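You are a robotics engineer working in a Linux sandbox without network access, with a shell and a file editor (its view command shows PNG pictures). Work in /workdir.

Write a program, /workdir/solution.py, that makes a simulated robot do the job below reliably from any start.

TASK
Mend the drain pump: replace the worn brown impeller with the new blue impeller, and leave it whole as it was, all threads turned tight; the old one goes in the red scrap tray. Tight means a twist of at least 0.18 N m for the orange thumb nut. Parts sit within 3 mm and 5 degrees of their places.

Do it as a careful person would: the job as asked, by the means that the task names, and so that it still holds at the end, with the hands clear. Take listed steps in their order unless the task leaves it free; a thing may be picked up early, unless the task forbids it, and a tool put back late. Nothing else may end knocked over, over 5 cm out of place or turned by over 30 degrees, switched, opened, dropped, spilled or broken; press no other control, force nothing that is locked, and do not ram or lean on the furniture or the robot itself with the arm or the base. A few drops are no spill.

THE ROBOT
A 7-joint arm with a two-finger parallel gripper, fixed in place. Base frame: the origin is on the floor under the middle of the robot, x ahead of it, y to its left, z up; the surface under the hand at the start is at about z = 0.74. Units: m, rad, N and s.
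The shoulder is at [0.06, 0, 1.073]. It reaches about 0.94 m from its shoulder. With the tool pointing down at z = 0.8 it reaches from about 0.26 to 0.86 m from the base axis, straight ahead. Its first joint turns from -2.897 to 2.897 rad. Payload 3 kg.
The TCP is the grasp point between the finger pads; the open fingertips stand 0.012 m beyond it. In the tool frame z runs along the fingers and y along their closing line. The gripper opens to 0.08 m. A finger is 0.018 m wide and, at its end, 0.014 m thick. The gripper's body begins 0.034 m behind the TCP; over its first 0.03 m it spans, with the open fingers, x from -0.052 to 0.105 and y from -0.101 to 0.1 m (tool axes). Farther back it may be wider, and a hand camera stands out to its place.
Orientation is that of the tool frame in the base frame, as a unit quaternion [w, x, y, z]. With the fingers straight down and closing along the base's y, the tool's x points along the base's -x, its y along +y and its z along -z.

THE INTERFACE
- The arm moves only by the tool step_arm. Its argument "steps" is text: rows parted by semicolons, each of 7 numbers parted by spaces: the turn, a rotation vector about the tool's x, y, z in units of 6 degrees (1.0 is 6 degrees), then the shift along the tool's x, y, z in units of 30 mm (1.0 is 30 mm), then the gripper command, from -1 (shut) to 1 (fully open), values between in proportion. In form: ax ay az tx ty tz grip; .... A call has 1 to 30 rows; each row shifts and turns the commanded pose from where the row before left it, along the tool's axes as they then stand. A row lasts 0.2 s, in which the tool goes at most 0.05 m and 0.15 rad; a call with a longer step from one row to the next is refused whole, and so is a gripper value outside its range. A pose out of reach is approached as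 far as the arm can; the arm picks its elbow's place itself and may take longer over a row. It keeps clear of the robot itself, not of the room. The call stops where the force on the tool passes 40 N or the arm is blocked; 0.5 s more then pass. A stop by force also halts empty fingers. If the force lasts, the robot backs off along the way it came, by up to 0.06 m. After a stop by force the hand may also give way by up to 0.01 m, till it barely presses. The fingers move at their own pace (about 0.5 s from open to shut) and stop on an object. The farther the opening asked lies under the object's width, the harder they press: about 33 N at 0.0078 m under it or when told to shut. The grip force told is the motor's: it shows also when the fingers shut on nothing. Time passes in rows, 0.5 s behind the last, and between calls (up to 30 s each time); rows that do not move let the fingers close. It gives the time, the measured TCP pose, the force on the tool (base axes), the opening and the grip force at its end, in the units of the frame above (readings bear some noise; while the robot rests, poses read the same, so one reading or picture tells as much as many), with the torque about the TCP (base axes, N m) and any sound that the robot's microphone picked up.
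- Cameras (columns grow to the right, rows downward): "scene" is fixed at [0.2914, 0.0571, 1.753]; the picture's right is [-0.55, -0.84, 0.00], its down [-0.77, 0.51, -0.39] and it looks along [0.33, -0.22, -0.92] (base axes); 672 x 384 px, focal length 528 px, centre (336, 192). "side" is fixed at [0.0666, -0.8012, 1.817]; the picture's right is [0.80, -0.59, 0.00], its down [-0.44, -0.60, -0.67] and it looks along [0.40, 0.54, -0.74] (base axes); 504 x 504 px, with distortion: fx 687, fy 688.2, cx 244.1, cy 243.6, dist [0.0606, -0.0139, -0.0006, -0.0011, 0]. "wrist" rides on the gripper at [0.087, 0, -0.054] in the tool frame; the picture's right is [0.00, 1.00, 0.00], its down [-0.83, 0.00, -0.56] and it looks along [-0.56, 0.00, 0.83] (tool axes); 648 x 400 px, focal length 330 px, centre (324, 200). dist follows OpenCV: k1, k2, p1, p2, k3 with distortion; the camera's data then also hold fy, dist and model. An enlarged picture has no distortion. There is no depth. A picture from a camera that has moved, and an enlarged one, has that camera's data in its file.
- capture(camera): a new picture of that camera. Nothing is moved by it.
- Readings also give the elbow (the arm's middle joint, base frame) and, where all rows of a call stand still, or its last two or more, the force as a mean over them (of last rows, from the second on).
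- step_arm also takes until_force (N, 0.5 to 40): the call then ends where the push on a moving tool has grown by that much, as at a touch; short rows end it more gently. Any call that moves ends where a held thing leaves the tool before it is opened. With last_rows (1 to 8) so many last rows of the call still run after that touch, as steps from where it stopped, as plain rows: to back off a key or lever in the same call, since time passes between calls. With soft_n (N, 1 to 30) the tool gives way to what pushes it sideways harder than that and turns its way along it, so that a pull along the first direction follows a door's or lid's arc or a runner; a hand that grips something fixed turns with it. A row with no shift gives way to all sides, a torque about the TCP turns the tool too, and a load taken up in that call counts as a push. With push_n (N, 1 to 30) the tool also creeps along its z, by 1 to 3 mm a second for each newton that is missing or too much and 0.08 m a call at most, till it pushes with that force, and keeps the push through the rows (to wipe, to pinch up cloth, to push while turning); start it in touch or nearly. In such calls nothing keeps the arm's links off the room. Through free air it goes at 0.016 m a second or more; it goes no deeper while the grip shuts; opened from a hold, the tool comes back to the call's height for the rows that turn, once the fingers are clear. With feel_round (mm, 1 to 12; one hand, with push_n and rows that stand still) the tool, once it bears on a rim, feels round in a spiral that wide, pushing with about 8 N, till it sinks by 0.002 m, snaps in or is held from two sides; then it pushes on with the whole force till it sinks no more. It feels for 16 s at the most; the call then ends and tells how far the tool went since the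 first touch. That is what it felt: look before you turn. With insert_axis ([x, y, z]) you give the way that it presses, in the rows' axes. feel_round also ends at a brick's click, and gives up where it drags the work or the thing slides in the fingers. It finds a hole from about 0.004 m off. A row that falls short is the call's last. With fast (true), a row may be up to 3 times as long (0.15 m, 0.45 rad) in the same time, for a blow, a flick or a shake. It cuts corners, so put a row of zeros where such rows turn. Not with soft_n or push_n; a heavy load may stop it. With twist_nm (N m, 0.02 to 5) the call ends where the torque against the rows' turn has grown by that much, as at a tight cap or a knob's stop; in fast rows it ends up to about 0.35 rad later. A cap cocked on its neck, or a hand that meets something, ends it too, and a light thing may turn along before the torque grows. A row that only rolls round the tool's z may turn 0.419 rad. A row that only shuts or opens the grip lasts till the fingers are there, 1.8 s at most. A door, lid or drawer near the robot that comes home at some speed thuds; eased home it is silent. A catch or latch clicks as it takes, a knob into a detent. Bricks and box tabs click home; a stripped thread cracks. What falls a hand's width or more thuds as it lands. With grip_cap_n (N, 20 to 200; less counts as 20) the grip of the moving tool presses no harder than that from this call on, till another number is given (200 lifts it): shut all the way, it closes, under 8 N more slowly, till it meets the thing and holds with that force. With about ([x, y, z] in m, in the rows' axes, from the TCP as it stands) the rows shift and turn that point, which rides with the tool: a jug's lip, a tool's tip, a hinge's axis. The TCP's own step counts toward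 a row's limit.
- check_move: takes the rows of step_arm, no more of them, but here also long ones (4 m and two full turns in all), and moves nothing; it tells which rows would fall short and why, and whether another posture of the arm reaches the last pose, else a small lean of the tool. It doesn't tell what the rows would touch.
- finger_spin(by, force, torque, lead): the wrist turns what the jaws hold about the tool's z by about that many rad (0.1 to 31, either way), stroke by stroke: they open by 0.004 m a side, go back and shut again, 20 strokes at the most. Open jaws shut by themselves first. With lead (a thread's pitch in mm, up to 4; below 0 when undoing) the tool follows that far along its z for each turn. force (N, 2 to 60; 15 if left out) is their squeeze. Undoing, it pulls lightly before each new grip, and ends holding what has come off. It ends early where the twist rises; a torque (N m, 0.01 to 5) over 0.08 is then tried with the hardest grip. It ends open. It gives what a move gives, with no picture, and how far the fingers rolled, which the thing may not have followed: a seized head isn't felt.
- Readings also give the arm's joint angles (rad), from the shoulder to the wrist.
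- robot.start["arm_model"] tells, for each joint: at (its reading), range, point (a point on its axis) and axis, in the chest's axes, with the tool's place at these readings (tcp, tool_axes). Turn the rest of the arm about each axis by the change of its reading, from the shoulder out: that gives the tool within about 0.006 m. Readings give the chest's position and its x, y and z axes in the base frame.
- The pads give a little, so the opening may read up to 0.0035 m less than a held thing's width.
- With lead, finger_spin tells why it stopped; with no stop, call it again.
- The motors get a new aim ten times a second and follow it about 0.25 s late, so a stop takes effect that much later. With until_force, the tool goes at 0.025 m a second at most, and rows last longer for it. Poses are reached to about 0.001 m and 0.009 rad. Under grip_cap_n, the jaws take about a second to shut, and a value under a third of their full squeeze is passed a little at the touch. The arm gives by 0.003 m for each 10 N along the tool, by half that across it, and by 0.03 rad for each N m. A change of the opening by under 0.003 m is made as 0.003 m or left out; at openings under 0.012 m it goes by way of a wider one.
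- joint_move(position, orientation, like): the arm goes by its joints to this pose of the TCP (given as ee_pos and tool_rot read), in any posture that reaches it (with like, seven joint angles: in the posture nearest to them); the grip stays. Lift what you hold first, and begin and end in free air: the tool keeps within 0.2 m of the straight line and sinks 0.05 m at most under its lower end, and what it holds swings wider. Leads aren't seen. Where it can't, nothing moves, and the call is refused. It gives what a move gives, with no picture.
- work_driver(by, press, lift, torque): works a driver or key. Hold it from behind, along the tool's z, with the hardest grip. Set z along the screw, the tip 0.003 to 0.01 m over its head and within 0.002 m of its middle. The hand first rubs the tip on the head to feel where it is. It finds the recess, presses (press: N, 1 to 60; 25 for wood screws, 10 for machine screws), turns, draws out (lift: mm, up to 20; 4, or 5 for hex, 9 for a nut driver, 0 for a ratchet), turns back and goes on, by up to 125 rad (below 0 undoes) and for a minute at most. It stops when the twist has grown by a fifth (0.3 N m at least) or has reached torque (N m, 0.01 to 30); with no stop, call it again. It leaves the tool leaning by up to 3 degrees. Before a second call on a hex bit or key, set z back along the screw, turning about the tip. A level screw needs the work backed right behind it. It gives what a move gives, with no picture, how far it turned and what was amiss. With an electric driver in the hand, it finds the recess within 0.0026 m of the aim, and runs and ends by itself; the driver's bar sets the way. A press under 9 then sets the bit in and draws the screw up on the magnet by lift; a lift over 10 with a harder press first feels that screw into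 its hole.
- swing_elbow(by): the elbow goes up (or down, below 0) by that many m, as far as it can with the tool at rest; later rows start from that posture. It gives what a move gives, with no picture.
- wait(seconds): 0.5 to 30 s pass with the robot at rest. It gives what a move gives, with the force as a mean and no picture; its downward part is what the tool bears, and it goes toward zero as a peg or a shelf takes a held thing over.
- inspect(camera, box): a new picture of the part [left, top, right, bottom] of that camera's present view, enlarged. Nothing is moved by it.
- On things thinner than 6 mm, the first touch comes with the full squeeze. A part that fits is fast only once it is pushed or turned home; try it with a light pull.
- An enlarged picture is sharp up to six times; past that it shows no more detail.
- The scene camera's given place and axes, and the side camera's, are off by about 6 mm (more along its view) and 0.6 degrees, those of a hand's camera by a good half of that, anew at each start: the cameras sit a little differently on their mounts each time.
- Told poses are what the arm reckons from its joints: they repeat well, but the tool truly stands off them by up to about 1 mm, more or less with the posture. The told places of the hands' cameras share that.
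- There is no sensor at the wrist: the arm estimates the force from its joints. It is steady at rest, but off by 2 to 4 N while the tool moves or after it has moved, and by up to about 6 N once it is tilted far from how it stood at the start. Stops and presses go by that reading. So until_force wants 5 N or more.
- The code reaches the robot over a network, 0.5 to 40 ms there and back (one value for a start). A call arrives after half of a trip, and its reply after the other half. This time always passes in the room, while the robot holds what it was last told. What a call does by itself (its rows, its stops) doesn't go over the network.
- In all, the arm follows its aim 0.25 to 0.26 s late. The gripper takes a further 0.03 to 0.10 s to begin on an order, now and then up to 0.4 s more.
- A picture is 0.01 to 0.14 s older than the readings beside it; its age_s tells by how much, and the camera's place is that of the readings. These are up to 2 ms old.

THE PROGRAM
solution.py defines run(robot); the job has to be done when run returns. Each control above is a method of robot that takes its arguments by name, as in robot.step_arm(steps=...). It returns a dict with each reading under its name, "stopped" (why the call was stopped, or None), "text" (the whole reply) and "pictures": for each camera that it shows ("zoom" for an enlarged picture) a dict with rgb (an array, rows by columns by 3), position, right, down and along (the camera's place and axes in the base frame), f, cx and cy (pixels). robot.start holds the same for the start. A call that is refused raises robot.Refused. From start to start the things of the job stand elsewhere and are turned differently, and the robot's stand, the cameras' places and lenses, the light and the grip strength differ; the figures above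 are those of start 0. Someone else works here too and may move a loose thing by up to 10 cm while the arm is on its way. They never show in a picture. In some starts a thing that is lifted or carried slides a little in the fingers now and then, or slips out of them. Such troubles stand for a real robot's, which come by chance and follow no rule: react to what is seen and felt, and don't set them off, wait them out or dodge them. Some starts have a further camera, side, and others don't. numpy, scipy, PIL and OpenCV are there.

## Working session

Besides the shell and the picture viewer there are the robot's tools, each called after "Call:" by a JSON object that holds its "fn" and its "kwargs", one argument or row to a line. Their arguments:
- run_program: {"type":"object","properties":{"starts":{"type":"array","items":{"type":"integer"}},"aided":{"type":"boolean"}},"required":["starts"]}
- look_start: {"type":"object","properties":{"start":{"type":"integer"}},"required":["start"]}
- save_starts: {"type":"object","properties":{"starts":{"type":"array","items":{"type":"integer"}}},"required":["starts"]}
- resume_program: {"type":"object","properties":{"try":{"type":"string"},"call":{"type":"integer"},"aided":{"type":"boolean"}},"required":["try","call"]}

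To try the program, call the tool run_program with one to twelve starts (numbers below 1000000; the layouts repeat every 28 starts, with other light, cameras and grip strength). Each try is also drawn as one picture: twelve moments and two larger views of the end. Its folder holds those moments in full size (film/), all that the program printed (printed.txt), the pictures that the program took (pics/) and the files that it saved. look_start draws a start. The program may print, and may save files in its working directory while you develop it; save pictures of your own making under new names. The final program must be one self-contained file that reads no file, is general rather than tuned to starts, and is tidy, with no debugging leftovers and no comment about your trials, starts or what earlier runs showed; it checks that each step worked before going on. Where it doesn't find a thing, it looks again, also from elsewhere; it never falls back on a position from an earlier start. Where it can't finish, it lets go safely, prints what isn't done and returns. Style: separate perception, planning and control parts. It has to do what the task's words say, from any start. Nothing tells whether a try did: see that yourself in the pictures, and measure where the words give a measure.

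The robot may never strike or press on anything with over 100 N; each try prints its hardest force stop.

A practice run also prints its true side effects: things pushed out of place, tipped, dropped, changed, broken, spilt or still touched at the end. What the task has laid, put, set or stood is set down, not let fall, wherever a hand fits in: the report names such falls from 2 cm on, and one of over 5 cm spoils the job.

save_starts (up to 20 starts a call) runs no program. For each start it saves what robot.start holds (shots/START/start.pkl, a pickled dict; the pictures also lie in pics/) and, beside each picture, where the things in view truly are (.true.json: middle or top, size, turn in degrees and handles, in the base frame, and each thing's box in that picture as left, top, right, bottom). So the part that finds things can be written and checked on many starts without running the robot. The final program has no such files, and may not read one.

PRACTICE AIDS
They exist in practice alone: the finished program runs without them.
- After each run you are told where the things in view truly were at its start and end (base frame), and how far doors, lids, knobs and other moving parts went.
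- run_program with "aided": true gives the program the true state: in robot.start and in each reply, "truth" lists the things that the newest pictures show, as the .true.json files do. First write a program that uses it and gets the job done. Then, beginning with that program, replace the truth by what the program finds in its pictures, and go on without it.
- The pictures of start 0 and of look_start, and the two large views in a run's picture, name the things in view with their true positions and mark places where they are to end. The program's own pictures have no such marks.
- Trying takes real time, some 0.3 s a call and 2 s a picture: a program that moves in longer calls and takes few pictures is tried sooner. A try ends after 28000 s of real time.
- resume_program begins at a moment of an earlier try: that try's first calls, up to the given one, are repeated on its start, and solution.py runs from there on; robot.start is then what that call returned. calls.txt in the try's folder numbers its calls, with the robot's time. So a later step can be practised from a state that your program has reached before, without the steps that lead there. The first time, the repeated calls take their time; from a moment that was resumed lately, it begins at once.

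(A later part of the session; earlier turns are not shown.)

```bash
cd /workdir; cat src/c_perception.py
```

```text
# =============================================================================
# Perception
# =============================================================================

# Colours are measured against the table's wood, which takes out the camera's cast: ranges of
# hue (degrees) and saturation in the plane of log(red / green) and log(blue / green), and of
# log brightness.
COLOURS = {
    "wood": ((-180, 180), (0, 0.075), (-1.2, 0.7)),
    "orange": ((-70, -24), (0.42, 3), (-2.8, 0.8)),
    "red": ((-20, 22), (0.38, 3), (-2.4, 0.5)),
    "blue": ((103, 152), (0.45, 3), (-3, 0)),
    "grey": ((102, 145), (0.1, 0.38), (-2.3, -0.22)),
    "black": ((-180, 180), (0, 0.35), (-5, -1.2)),
    "brown": ((-75, -25), (0.12, 0.5), (-2.8, -0.4)),
}
USUAL_WOOD = np.array([0.11, -0.21, 4.6])


class Fit(NamedTuple):
    frame: np.ndarray
    edges: float        # share of the model's visible edges that the picture shows
    colour: float       # share of its visible surface that has the right colour

    @property
    def good(self):
        return self.edges > 0.58 and self.colour > 0.35

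    @property
    def score(self):
        return self.edges + self.colour


class View:
    """A picture with its camera."""

    def __init__(self, picture, correction=np.eye(4), wood=USUAL_WOOD):
        axes = np.stack([picture["right"], picture["down"], picture["along"]], 1)
        self.told = pose(picture["position"], Rotation.from_matrix(axes).as_matrix())
        self.frame = self.told @ correction
        self.focal = picture["f"]
        self.centre = np.array([picture["cx"], picture["cy"]]) - 0.5
        self.rgb = np.asarray(picture["rgb"], np.float32)
        self.size = np.array(self.rgb.shape[1::-1])
        self.wood = wood
        self.fingers = []

    @property
    def eye(self):
        return origin(self.frame)

    @cached_property
    def tone(self):
        return cv2.GaussianBlur(np.log(self.rgb + 15), (0, 0), 0.8)

    @cached_property
    def hues(self):
        red, green, blue = cv2.split(np.log(cv2.GaussianBlur(self.rgb, (0, 0), 1.0) + 4))
        return np.dstack([red - green, blue - green, (red + green + blue) / 3])

    def mask(self, colour):
        red, blue, light = cv2.split(self.hues - self.wood)
        measures = np.degrees(np.arctan2(blue, red)), np.hypot(red, blue), light
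        return np.all([(low <= value) & (value <= high)
                       for value, (low, high) in zip(measures, COLOURS[colour])], 0)

    def project(self, points):
        local = apply(inverse(self.frame), points)
        return local[..., :2] / np.maximum(local[..., 2:], 1e-3) * self.focal + self.centre

    def ground(self, pixel, height):
        sight = self.frame[:3, :3] @ np.r_[(np.asarray(pixel) - self.centre) / self.focal, 1]
        return self.eye + sight * (height - self.eye[2]) / min(sight[2], -0.05)

    def scale(self, point):
        """Pixels to a metre at the point."""
        return self.focal / np.linalg.norm(point - self.eye)

    def inside(self, pixels, margin=3):
        return np.all((pixels > margin) & (pixels < self.size - 1 - margin), -1)

    def sees(self, points, blockers):
        return self.inside(self.project(points)) & ~hidden_by(blockers + self.fingers, points, self.eye)

    def sample(self, image, pixels):
        index = np.rint(pixels).astype(int)
        return image[np.clip(index[..., 1], 0, self.size[1] - 1), np.clip(index[..., 0], 0, self.size[0] - 1)]


def outline(view, solids, blockers, spacing):
    """Visible edge points of the solids, with the edges' normals in the picture."""
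    pieces = [(apply(solid.place, points), along @ solid.place[:3, :3].T) for solid in solids
              for points, along in solid.edges(apply(inverse(solid.place), view.eye), spacing)]
    points, along = (np.concatenate(column) for column in zip(*pieces))
    seen = view.sees(points, solids + blockers)
    points, along = points[seen], along[seen]
    tangents = unit(view.project(points + 1e-4 * along) - view.project(points))
    return points, tangents[:, ::-1] * [1, -1]


def patches(view, solids, blockers, spacing):
    """Visible surface points of the solids, by colour."""
    for colour in sorted({solid.colour for solid in solids if solid.colour}):
        points = surface_of([solid for solid in solids if solid.colour == colour], spacing)
        yield colour, points[view.sees(points, solids + blockers)]


def colour_share(view, solids, blockers):
    hits = [view.sample(view.mask(colour), view.project(points))
            for colour, points in patches(view, solids, blockers, 3 * MM)]
    hits = np.concatenate(hits)
    return float(hits.mean()) if len(hits) >= 10 else 1.0


def match_edges(view, solids, blockers, reach):
    """Seek each edge point across its edge.

    Returns the points, the way each has to move, how far, and how clear the edge is.
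    """
    points, normals = outline(view, solids, blockers, 1.5 * MM)
    if len(points) < 20:
        return points[:0], points[:0], np.zeros(0), np.zeros(0)
    pixels = view.project(points)
    span = max(2.0, reach * view.scale(points.mean(0)))
    steps = np.arange(-np.ceil(span) - 1, np.ceil(span) + 1.1, 0.5)
    profiles = 0
    for aside in (-1.5, 0, 1.5):
        start = pixels + aside * normals[:, ::-1] * [1, -1]
        spots = (start[:, None] + normals[:, None] * steps[:, None]).astype(np.float32)
        profiles += cv2.remap(view.tone, spots, None, cv2.INTER_CUBIC, borderMode=cv2.BORDER_REPLICATE) / 3
    slopes = np.linalg.norm(profiles[:, 2:] - profiles[:, :-2], axis=2)
    before, here, after, steps = slopes[:, :-2], slopes[:, 1:-1], slopes[:, 2:], steps[2:-2]
    peaks = (here >= after) & (here > before)
    best = np.argmax(peaks * np.sqrt(here) * np.exp(-0.85 * (steps / span) ** 2), 1)
    before, here, after = (values[np.arange(len(best)), best] for values in (before, here, after))
    offsets = steps[best] + 0.25 * np.clip((before - after) / (before - 2 * here + after - 1e-9), -2, 2)
    clarity = np.clip((here - 0.012) / 0.06, 0, 1) * peaks.any(1)
    depth = (points - view.eye) @ view.frame[:3, 2]
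    ways = np.c_[normals, -np.sum(normals * (pixels - view.centre), 1) / view.focal] @ view.frame[:3, :3].T
    return points, ways, offsets * depth / view.focal, clarity


def robust_step(jacobian, misses, clarity, reach, so_far):
    """One Gauss-Newton step for unknowns that are scaled to a unit prior."""
    step = np.zeros(len(so_far))
    for width in (0.7, 0.4, 0.3):
        weights = clarity / (1 + ((misses - jacobian @ step) / (width * reach)) ** 2) / MM ** 2
        normal = jacobian.T @ (jacobian * weights[:, None]) + np.eye(len(step))
        step = np.linalg.solve(normal, jacobian.T @ (weights * misses) - so_far)
    return step


def freedom(shift, rotation=(0, 0, 0), axes=np.eye(3)):
    """How far a frame may be off along and about three axes: one twist in each row."""
    return np.kron(np.eye(2), axes.T) * np.r_[shift, rotation][:, None]


def twisted(frame, twist):
    return shifted(turned(frame, twist[3:], origin(frame)), twist[:3])


ON_TABLE = freedom((0.01, 0.01, 0), (0, 0, 0.2))
REACHES = np.array([3, 2, 1.4, 1, 0.8, 0.7]) * MM


def judge(view, model, frame, blockers):
    solids = moved(model, frame)
    _, _, misses, clarity = match_edges(view, solids, blockers, REACHES[-1])
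    near = np.abs(misses) < max(0.55 * MM, 0.9 / view.scale(origin(frame)))
    edges = float(np.mean(near & (clarity > 0.15))) if len(misses) else 0.0
    return Fit(frame, edges, colour_share(view, solids, blockers))


def refine(view, model, frame, free, blockers=(), reaches=REACHES):
    """Move the model within its freedom until its edges lie on those of the picture."""
    blockers, start, state = list(blockers), frame, np.zeros(len(free))
    for reach in reaches:
        points, ways, misses, clarity = match_edges(view, moved(model, frame), blockers, reach)
        jacobian = np.c_[ways, np.cross(points - origin(frame), ways)] @ free.T
        state += robust_step(jacobian, misses, clarity, reach, state)
        frame = twisted(start, state @ free)
    return judge(view, model, frame, blockers)


def scan(view, model, frames, shifts, blockers=()):
    """The best of the frames, each tried at all the shifts, by blurred edges and by colour."""
    blockers = list(blockers)
    blur = max(0.8, 1.2 * MM * view.scale(origin(frames[0])))
    smooth = cv2.GaussianBlur(view.tone, (0, 0), blur)
    slopes = np.stack([cv2.Sobel(smooth, cv2.CV_32F, *order, ksize=1) for order in ((1, 0), (0, 1))], -1)
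    tensor = np.einsum("...ci,...cj->...ij", slopes, slopes) * (1.25 * blur) ** 2
    masks = {solid.colour: view.mask(solid.colour) for solid in model if solid.colour}
    best, best_score = frames[0], -np.inf
    for frame in frames:
        solids = moved(model, frame)
        points, normals = outline(view, solids, blockers, 4 * MM)
        if len(points) < 8:
            continue
        there = view.sample(tensor, view.project(points + shifts[:, None]))
        across = np.einsum("pi,spij,pj->sp", normals, there, normals)
        along = there[..., 0, 0] + there[..., 1, 1] - across
        contrast = np.sqrt(np.maximum(across - along, 0))
        scores = 2 * np.mean(contrast / (contrast + 0.2), 1)
        for colour, points in patches(view, solids, blockers, 5 * MM):
            if len(points):
                scores += view.sample(masks[colour], view.project(points + shifts[:, None])).mean(1) / len(masks)
        if scores.max() > best_score:
            best, best_score = shifted(frame, shifts[np.argmax(scores)]), scores.max()
    return best


def level_shifts(span, step=2.5 * MM):
    return lattice(spread(-span, span, step), spread(-span, span, step), [0.0])


def spins(frame, symmetry, step=0.1):
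    """The frame turned about its own axis to each angle that looks different."""
    if not symmetry:
        return [frame]
    return [frame @ spin(yaw) for yaw in spread(-np.pi / symmetry, np.pi / symmetry, step)]


def blobs(view, colour, height, least, most):
    """Middles of the patches of a colour whose area, lying at that height, is in a range."""
    mask = cv2.morphologyEx(view.mask(colour).astype(np.uint8), cv2.MORPH_OPEN, np.ones((2, 2), np.uint8))
    _, _, stats, middles = cv2.connectedComponentsWithStats(mask)
    points = []
    for area, middle in zip(stats[1:, cv2.CC_STAT_AREA], middles[1:]):
        point = view.ground(middle, height)
        depth = (point - view.eye) @ view.frame[:3, 2]
        area *= depth ** 3 / view.focal ** 2 / np.linalg.norm(point - view.eye)
        if least < area < most and depth < 1.5:
            points.append(point)
    return points


def best_of(fits):
    return max(fits, key=lambda fit: fit.score, default=None)


def spot_pump(view, model, nuts):
    """The pump anywhere in a picture, sought from the colour of its nuts, or else of its coil."""
    if nuts:
        colour, anchor = "orange", origin(nuts[0].seat) + 0.012 * UP
    else:
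        colour, anchor = "red", np.array([0, -0.045, 0.036])
    fits = []
    for point in blobs(view, colour, TABLE + anchor[2], 1.5e-4, 2.5e-3)[:12]:
        frames = [pose(point) @ spin(yaw) @ pose(-anchor) for yaw in spread(-np.pi, np.pi, 0.1)]
        first = refine(view, model, scan(view, model, frames, level_shifts(5 * MM)), ON_TABLE)
        fits += [first] + [refine(view, model, first.frame @ spin(yaw), ON_TABLE) for yaw in np.radians([120, 240])]
        if best_of(fits).edges > 0.8:
            break
    return best_of(fit for fit in fits if fit.good)


def track(view, model, frame, span, blockers=(), symmetry=0):
    """A model that stands near a known pose."""
    fit = refine(view, model, frame, ON_TABLE, blockers)
    if fit.edges < 0.8:
        start = scan(view, model, spins(frame, symmetry), level_shifts(span), blockers)
        fit = best_of([fit, refine(view, model, start, ON_TABLE, blockers)])
    return fit


def on_support(view, part, frame, span, blockers):
    """A part that stands near a known pose: on the table, in a tray or on the pump's plate."""
    fit = track(view, part.solids, frame, span, blockers, part.symmetry)
    if not fit.good:
        return fit
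    loose = refine(view, part.solids, fit.frame, freedom((0.01, 0.01, 0.006), (0, 0, 0.2)), blockers).frame
    height = min(TABLE + SUPPORTS, key=lambda height: abs(height - loose[2, 3]) + 0.3 * abs(height - frame[2, 3]))
    start = pose(view.ground(view.project(origin(loose)), height), loose[:3, :3])
    return refine(view, part.solids, start, ON_TABLE, blockers, REACHES[2:])


def on_seat(view, part, seat, blockers):
    """A part that is on the axis of its seat, but may stand higher or askew."""
    shifts = lattice([0.0], [0.0], spread(0, 0.01, 2 * MM))
    start = scan(view, part.solids, spins(seat, part.symmetry), shifts, blockers)
    free = freedom((0.0004, 0.0004, 0.003), (0.02, 0.02, 0.1))
    return best_of(refine(view, part.solids, frame, free, blockers) for frame in (seat, start))


def in_fingers(view, model, frame, hand):
    """A held model, which may have slid along the pads or swung between them."""
    axes = hand[:3, :3]
    free = freedom((0.002, 0.0005, 0.003), (0.015, 0.05, 0.03), axes)
    fit = refine(view, model, frame, free)
    if fit.edges < 0.8:
        shifts = lattice(spread(-0.008, 0.008, 2 * MM), [0.0], spread(-0.004, 0.012, 2 * MM)) @ axes.T
        frames = [turned(frame, angle * axes[:, 1], origin(hand)) for angle in spread(-0.45, 0.45, 0.15)]
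        fit = best_of([fit, refine(view, model, scan(view, model, frames, shifts), free)])
    return fit


def calibrate(views, model, frame):
    """The error in the hand camera's told place, and the pose of a model, from several views of it."""
    free = freedom((0.01, 0.01, 0.0003), (0, 0, 0.2))
    mount = freedom((0.004, 0.004, 0.005), (0.008, 0.008, 0.008))
    start, state, correction = frame, np.zeros(12), np.eye(4)
    for reach in np.array([6, 5, 4, 3, 2, 1.4, 1, 0.8, 0.7, 0.7]) * MM:
        rows = []
        for view in views:
            points, ways, misses, clarity = match_edges(view, moved(model, frame), [], reach)
            axes = view.frame[:3, :3]
            rows.append((np.c_[np.c_[ways, np.cross(points - origin(frame), ways)] @ free.T,
                               -np.c_[ways @ axes, np.cross(points - view.eye, ways) @ axes] @ mount.T],
                         misses, clarity))
        state += robust_step(*(np.concatenate(column) for column in zip(*rows)), reach, state)
        frame, correction = twisted(start, state[:6] @ free), twisted(np.eye(4), state[6:] @ mount)
        for view in views:
            view.frame = view.told @ correction
    return correction, frame


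def wood_colour(view, middle):
    """The colour of the table round a point on it."""
    points = np.array([middle + radius * ray(angle) for radius in (0.12, 0.14, 0.16)
                       for angle in spread(0, 2 * np.pi, 0.05)])
    pixels = view.project(points[view.sees(points, [])])
    return np.median(view.sample(view.hues, pixels), 0)


def bare_table(view):
    """Where the picture shows the table's top. The floor has a like hue, but is darker and beyond an edge."""
    sharp = ndimage.binary_dilation(np.linalg.norm(np.gradient(view.tone.mean(2)), axis=0) > 0.055)
    labels, count = ndimage.label(view.mask("wood") & ~sharp)
    regions = np.arange(count + 1)
    light = ndimage.mean(view.hues[..., 2], labels, regions) - view.wood[2]
    table = (regions > 0) & (np.bincount(labels.ravel()) > 1500) & (light > -0.45)
    return ndimage.binary_closing(table[labels], iterations=2)


def ground_share(view, place, radius, colour, blockers):
    """How much of what can be seen of a level disc has the colour."""
    offsets = level_shifts(radius, 3 * MM)
    points = place + offsets[np.linalg.norm(offsets, axis=1) <= radius]
    points = points[view.sees(points, blockers)]
    return float(view.sample(view.mask(colour), view.project(points)).mean()) if len(points) else 1.0


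def scrap_tray(view):
    """The frame of the red tray's floor, with x along its length, if the picture shows all of it."""
    count, labels, stats, _ = cv2.connectedComponentsWithStats(view.mask("red").astype(np.uint8))
    for label in sorted(range(1, count), key=lambda label: -stats[label, cv2.CC_STAT_AREA])[:4]:
        hull = cv2.convexHull(cv2.findNonZero((labels == label).astype(np.uint8)))[:, 0]
        rim = np.array([view.ground(pixel, TABLE + 0.026)[:2] for pixel in hull], np.float32)
        middle, sides, angle = cv2.minAreaRect(rim)
        if view.inside(hull, 1).all() and 0.105 < min(sides) < 0.145 and 0.125 < max(sides) < 0.17:
            yaw = np.radians(angle) + (np.pi / 2 if sides[1] > sides[0] else 0)
            return pose(at_height(middle, TABLE + TRAY_FLOOR)) @ spin(yaw)
    return None
```

```bash
cd /workdir; cat src/d_planning.py src/e_control.py
```

```text
# =============================================================================
# Planning
# =============================================================================

SHOULDER = np.array([0.06, 0.0, 1.073])
CRUISE = TABLE + PUMP_TOP + 0.05    # at this height of the TCP, the hand and its load pass over the pump
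LOOKOUT = TABLE + 0.34              # and at this height over all else on the table
MIDDLE_YAW = np.pi / 4              # hand's yaw against the arm's heading with the last joint at its middle
YAW_ROOM = 2.4


def heading(point):
    return bearing(point - SHOULDER)


def wrist_turn(hand):
    """How far the last joint is from its middle at this pose."""
    return wrap(yaw_of(hand) - heading(origin(hand)) - MIDDLE_YAW)


def overreach(hand):
    """By how much the wrist would be farther from the shoulder than the arm is long."""
    along, out = hand[:3, 2], ray(heading(origin(hand)))
    wrist = origin(hand) - 0.207 * along - 0.088 * unit(out - (out @ along) * along)
    return np.linalg.norm(wrist - SHOULDER) - 0.705


def within_reach(hand):
    for _ in range(3):
        hand = shifted(hand, -max(0, overreach(hand)) * ray(heading(origin(hand))))
    return hand


def outward_lean(point, angle):
    return angle * np.cross(ray(heading(point)), UP)


def raised_to(hand, height):
    return pose(at_height(origin(hand), height), hand[:3, :3])


def facing(point, turn_by=0.0, height=LOOKOUT):
    """A pose from which the hand camera has the point in the clear upper part of its picture."""
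    yaw = heading(point) + turn_by
    back = 0.42 * (height + 0.054 - point[2]) - 0.087
    return within_reach(hand_pose(at_height(point - back * ray(yaw), height), yaw))


def lookouts(point):
    """Poses from which to search round a point: from several sides, then farther afield."""
    radius = np.clip(flat_distance(point, SHOULDER), 0.42, 0.7)
    for aside, turns in ((0, (0, -1.4, 1.5, 3.0)), (0.45, (0, 1.5)), (-0.45, (0, -1.4)), (-0.9, (0,)), (0.9, (0,))):
        middle = at_height(SHOULDER + radius * ray(heading(point) + aside), TABLE)
        for turn_by in turns:
            yield facing(middle, turn_by)


def calibration_poses(pump):
    """Views of the pump from all sides, heights and both halves of the picture."""
    middle = origin(pump)
    for turn_by, aside, rise in ((-1.3, 0, 0), (0, 0.07, 0.01), (0, -0.07, 0.01), (1.1, 0, 0.07), (2.5, 0, 0)):
        yaw = heading(middle) + turn_by
        yield within_reach(hand_pose(at_height(middle + aside * ray(yaw + np.pi / 2), CRUISE + rise), yaw))


def yaw_between_studs(pump):
    """The handiest yaw at which the camera looks, and the fingers go down, between two studs."""
    return min(bearing(pump[:3, 0]) + STUD_ANGLES, key=lambda yaw: abs(wrap(yaw - heading(origin(pump)) - 0.3)))


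def yaw_facing_in(pump, stud):
    """The yaw at which the camera sees a stud with the pump behind it, or the nearest that the wrist allows."""
    natural = heading(stud) + MIDDLE_YAW
    return natural + np.clip(wrap(bearing(origin(pump) - stud) - natural), -YAW_ROOM + 0.2, YAW_ROOM - 0.2)


def grips_of(item):
    """Poses of the hand on an upright loose part, leant outward only as far as the reach needs."""
    point = apply(item.frame, item.part.grip * UP)
    yaws = bearing(item.frame[:3, 0]) + (STUD_ANGLES if item.part is COVER else spread(0, 2 * np.pi, 0.2))
    for angle in spread(0, 0.5, 0.1):
        hands = [hand_pose(point, yaw, outward_lean(point, angle)) for yaw in yaws]
        if overreach(hands[0]) < 0:
            return hands
    return []


def settings_of(item, place):
    """Poses of a held part on a level place, leant only as far as the reach needs."""
    for angle in spread(0, 0.5, 0.05):
        lifted = pose(place + item.part.radius * np.sin(angle) * UP, turn(outward_lean(place, angle)))
        hands = [lifted @ spin(yaw) @ inverse(item.grip) for yaw in spread(0, 2 * np.pi, 0.2)]
        hands = [hand for hand in hands if overreach(hand) < 0]
        if len(hands) > 8:
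            return hands
    return []


def place_in_tray(tray, part):
    """The tray's middle, or a place nearer the robot if the tray is far off."""
    room = TRAY_INSIDE / 2 - part.radius - 0.008
    places = apply(tray, lattice(spread(-room[0], room[0], 0.004), spread(-room[1], room[1], 0.004), [0.0]))
    beyond = np.maximum(np.linalg.norm((places - SHOULDER)[:, :2], axis=1) - 0.76, 0)
    return places[np.argmin(3 * beyond + np.linalg.norm(places - origin(tray), axis=1))]


class Bench:
    """A map of the table round the pump, for choosing places and keeping the hand clear."""

    CELL, HALF = 5 * MM, 0.7

    def __init__(self, middle):
        axis = np.arange(-self.HALF, self.HALF, self.CELL)
        self.shape = (len(axis), len(axis))
        self.points = lattice(middle[0] + axis, middle[1] + axis, [TABLE])
        self.bare = np.zeros(len(self.points), bool)

    def add(self, view):
        pixels = view.project(self.points)
        self.bare |= view.inside(pixels) & view.sample(bare_table(view), pixels)

    def strike_out(self, place, radius):
        self.bare &= np.linalg.norm((self.points - place)[:, :2], axis=1) > radius

    def _cells(self, points):
        index = np.rint((points[:, :2] - self.points[0, :2]) / self.CELL).astype(int)
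        return np.ravel_multi_index(index.T, self.shape, mode="clip")

    def _heights(self, obstacles, margins):
        heights = np.full(len(self.points), TABLE)
        points = surface_of(obstacles, 3 * MM)
        np.maximum.at(heights, self._cells(points), points[:, 2])
        return [ndimage.maximum_filter(heights.reshape(self.shape), 2 * cells + 1).ravel() for cells in margins]

    def clearest(self, hands, opening, obstacles):
        """Of these poses, the one that keeps best clear of things known and unknown; None if all would hit."""
        close, wide = self._heights(obstacles, (1, 4))
        shape = surface_of(PALM + finger_solids(opening), 6 * MM)
        far = np.linalg.norm(shape[:, :2], axis=1) > 0.08
        best, best_cost = None, np.inf
        for hand in hands:
            points = apply(hand, shape)
            cells, height = self._cells(points), points[:, 2]
            if abs(wrist_turn(hand)) > YAW_ROOM or np.any(height < close[cells] + 2 * MM):
                continue
            cost = (np.sum(height < wide[cells] + 2 * MM) + 0.15 * np.sum(far & ~self.bare[cells])
                    + 8 * abs(wrist_turn(hand) + 0.4))
            if cost < best_cost:
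                best, best_cost = hand, cost
        return best

    def parking(self, part, pump, others):
        """A bare place near the pump with room for the hand, or None."""
        def distance(point):
            return np.linalg.norm((self.points - point)[:, :2], axis=1)

        room = ndimage.distance_transform_edt(self.bare.reshape(self.shape)).ravel() * self.CELL - part.radius
        from_pump, from_arm = distance(origin(pump)), distance(SHOULDER)
        usable = (room > 0.03) & (from_pump > 0.18) & (from_arm > 0.3) & (from_arm < 0.72)
        for other in others:
            usable &= distance(origin(other.frame)) > part.radius + other.part.radius + 0.045
        cost = from_pump + 2 * np.maximum(0.07 - room, 0) + 0.3 * np.abs(from_arm - 0.48)
        return self.points[usable][np.argmin(cost[usable])] if usable.any() else None


# =============================================================================
# Control
# =============================================================================

FULL_OPENING = 0.08
STROKE = 4.5        # how far the wrist rolls with one grip on a nut
ROLL_STEP = 0.41


class Setback(Exception):
    """A step did not work."""


class Arm:
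    """Moves of the hand. Each returns why it stopped early: "touch", "twist", "lost", "blocked" or None."""

    def __init__(self, robot):
        self.robot, self.reading, self.asked = robot, robot.start, FULL_OPENING
        self.middle_roll = float(np.mean(robot.start["arm_model"]["range"][6]))

    @property
    def pose(self):
        w, x, y, z = self.reading["tool_rot"]
        return pose(self.reading["ee_pos"], Rotation.from_quat([x, y, z, w]).as_matrix())

    @property
    def gap(self):
        return self.reading["finger_gap"]

    @property
    def roll(self):
        """The last joint's angle from the middle of its range; clockwise from above."""
        return self.reading["joint angles"][6] - self.middle_roll

    @property
    def twist(self):
        return self.reading["moment"][2]

    def row(self, rotvec=(0, 0, 0), shift=(0, 0, 0)):
        return np.r_[np.divide(rotvec, np.radians(6)), np.divide(shift, 0.03), 2 * self.asked / FULL_OPENING - 1]

    def jaw_row(self, opening):
        self.asked = min(opening, FULL_OPENING)
        return self.row()

    def roll_rows(self, angle, step=ROLL_STEP):
        count = int(np.ceil(abs(angle) / step))
        return [self.row(angle / count * UP) for _ in range(count)]

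    def send(self, rows, **options):
        for first in range(0, len(rows), 30):
            steps = "; ".join(" ".join(f"{value:.4f}" for value in row) for row in rows[first:first + 30])
            self.reading = self.robot.step_arm(steps=steps, **options)
            reason = self.reading["stopped"]
            if reason:
                kinds = {"left the tool": "lost", "as much as was asked": "touch", "torque grew": "twist"}
                return next((kind for words, kind in kinds.items() if words in reason), "blocked")
        return None

    def move(self, target, step=0.04, **options):
        """Go straight to a pose, rolling the way round that keeps the last joint in its range."""
        start = self.pose
        yaw, lean, shift = yaw_of(start), lean_of(start), origin(target) - origin(start)
        roll = self.roll + wrap(heading(origin(target)) - heading(origin(start)))
        swing = roll + wrap(yaw_of(target) - yaw - roll)
        tip = lean_of(target) - lean
        count = max(1, int(np.ceil(max(np.linalg.norm(shift) / step, np.hypot(swing, np.linalg.norm(tip)) / 0.14))))
        way = [hand_pose(origin(start) + share * shift, yaw + share * swing, lean + share * tip)
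               for share in np.linspace(0, 1, count + 1)]
        steps = [inverse(before) @ after for before, after in zip(way, way[1:])]
        return self.send([self.row(rotvec_of(step[:3, :3]), origin(step)) for step in steps], **options)

    def miss(self, target):
        """How far the hand is from a pose, as the error of a point 4 cm from the TCP."""
        error = inverse(self.pose) @ target
        return np.linalg.norm(np.r_[origin(error), 0.04 * rotvec_of(error[:3, :3])])

    def jaws(self, opening, **options):
        return self.send([self.jaw_row(opening)], **options)

    def regrip(self, roll, rise=0.0, press=0.0, **options):
        """Let go of a nut, roll the wrist to an angle, and take the nut again."""
        rows = [self.jaw_row(NUT.opening), self.row(shift=-rise * UP)] + self.roll_rows(roll - self.roll)
        stop = self.send(rows + [self.row(), self.jaw_row(NUT.squeeze), self.row(shift=press * UP)], **options)
        if stop or abs(self.gap - NUT.width) > 0.004:
            raise Setback("the fingers did not close on the nut")


class Eyes:
    """The hand camera."""

    def __init__(self, robot, arm):
        self.robot, self.arm = robot, arm
        self.whole = View(robot.start["pictures"]["wrist"])
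        self.mount = inverse(arm.pose) @ self.whole.told
        self.correction, self.wood = np.eye(4), USUAL_WOOD

    def _box(self, point, radius):
        self.whole.frame = self.arm.pose @ self.mount @ self.correction
        pixel, half = self.whole.project(point), radius * self.whole.scale(point)
        low, high = np.maximum(pixel - half, 0), np.minimum(pixel + half, self.whole.size)
        return [int(value) for value in (*low, *high)] if np.all(high - low > 30) else None

    def look(self, point=None, radius=None):
        """A new picture: the whole view, or an enlarged one round a point."""
        box = None if point is None else self._box(point, radius)
        if box:
            picture = self.robot.inspect(camera="wrist", box=box)["pictures"]["zoom"]
        else:
            picture = self.robot.capture(camera="wrist")["pictures"]["wrist"]
        view = View(picture, self.correction, self.wood)
        view.fingers = moved(finger_solids(self.arm.gap), self.arm.pose)
        return view
```

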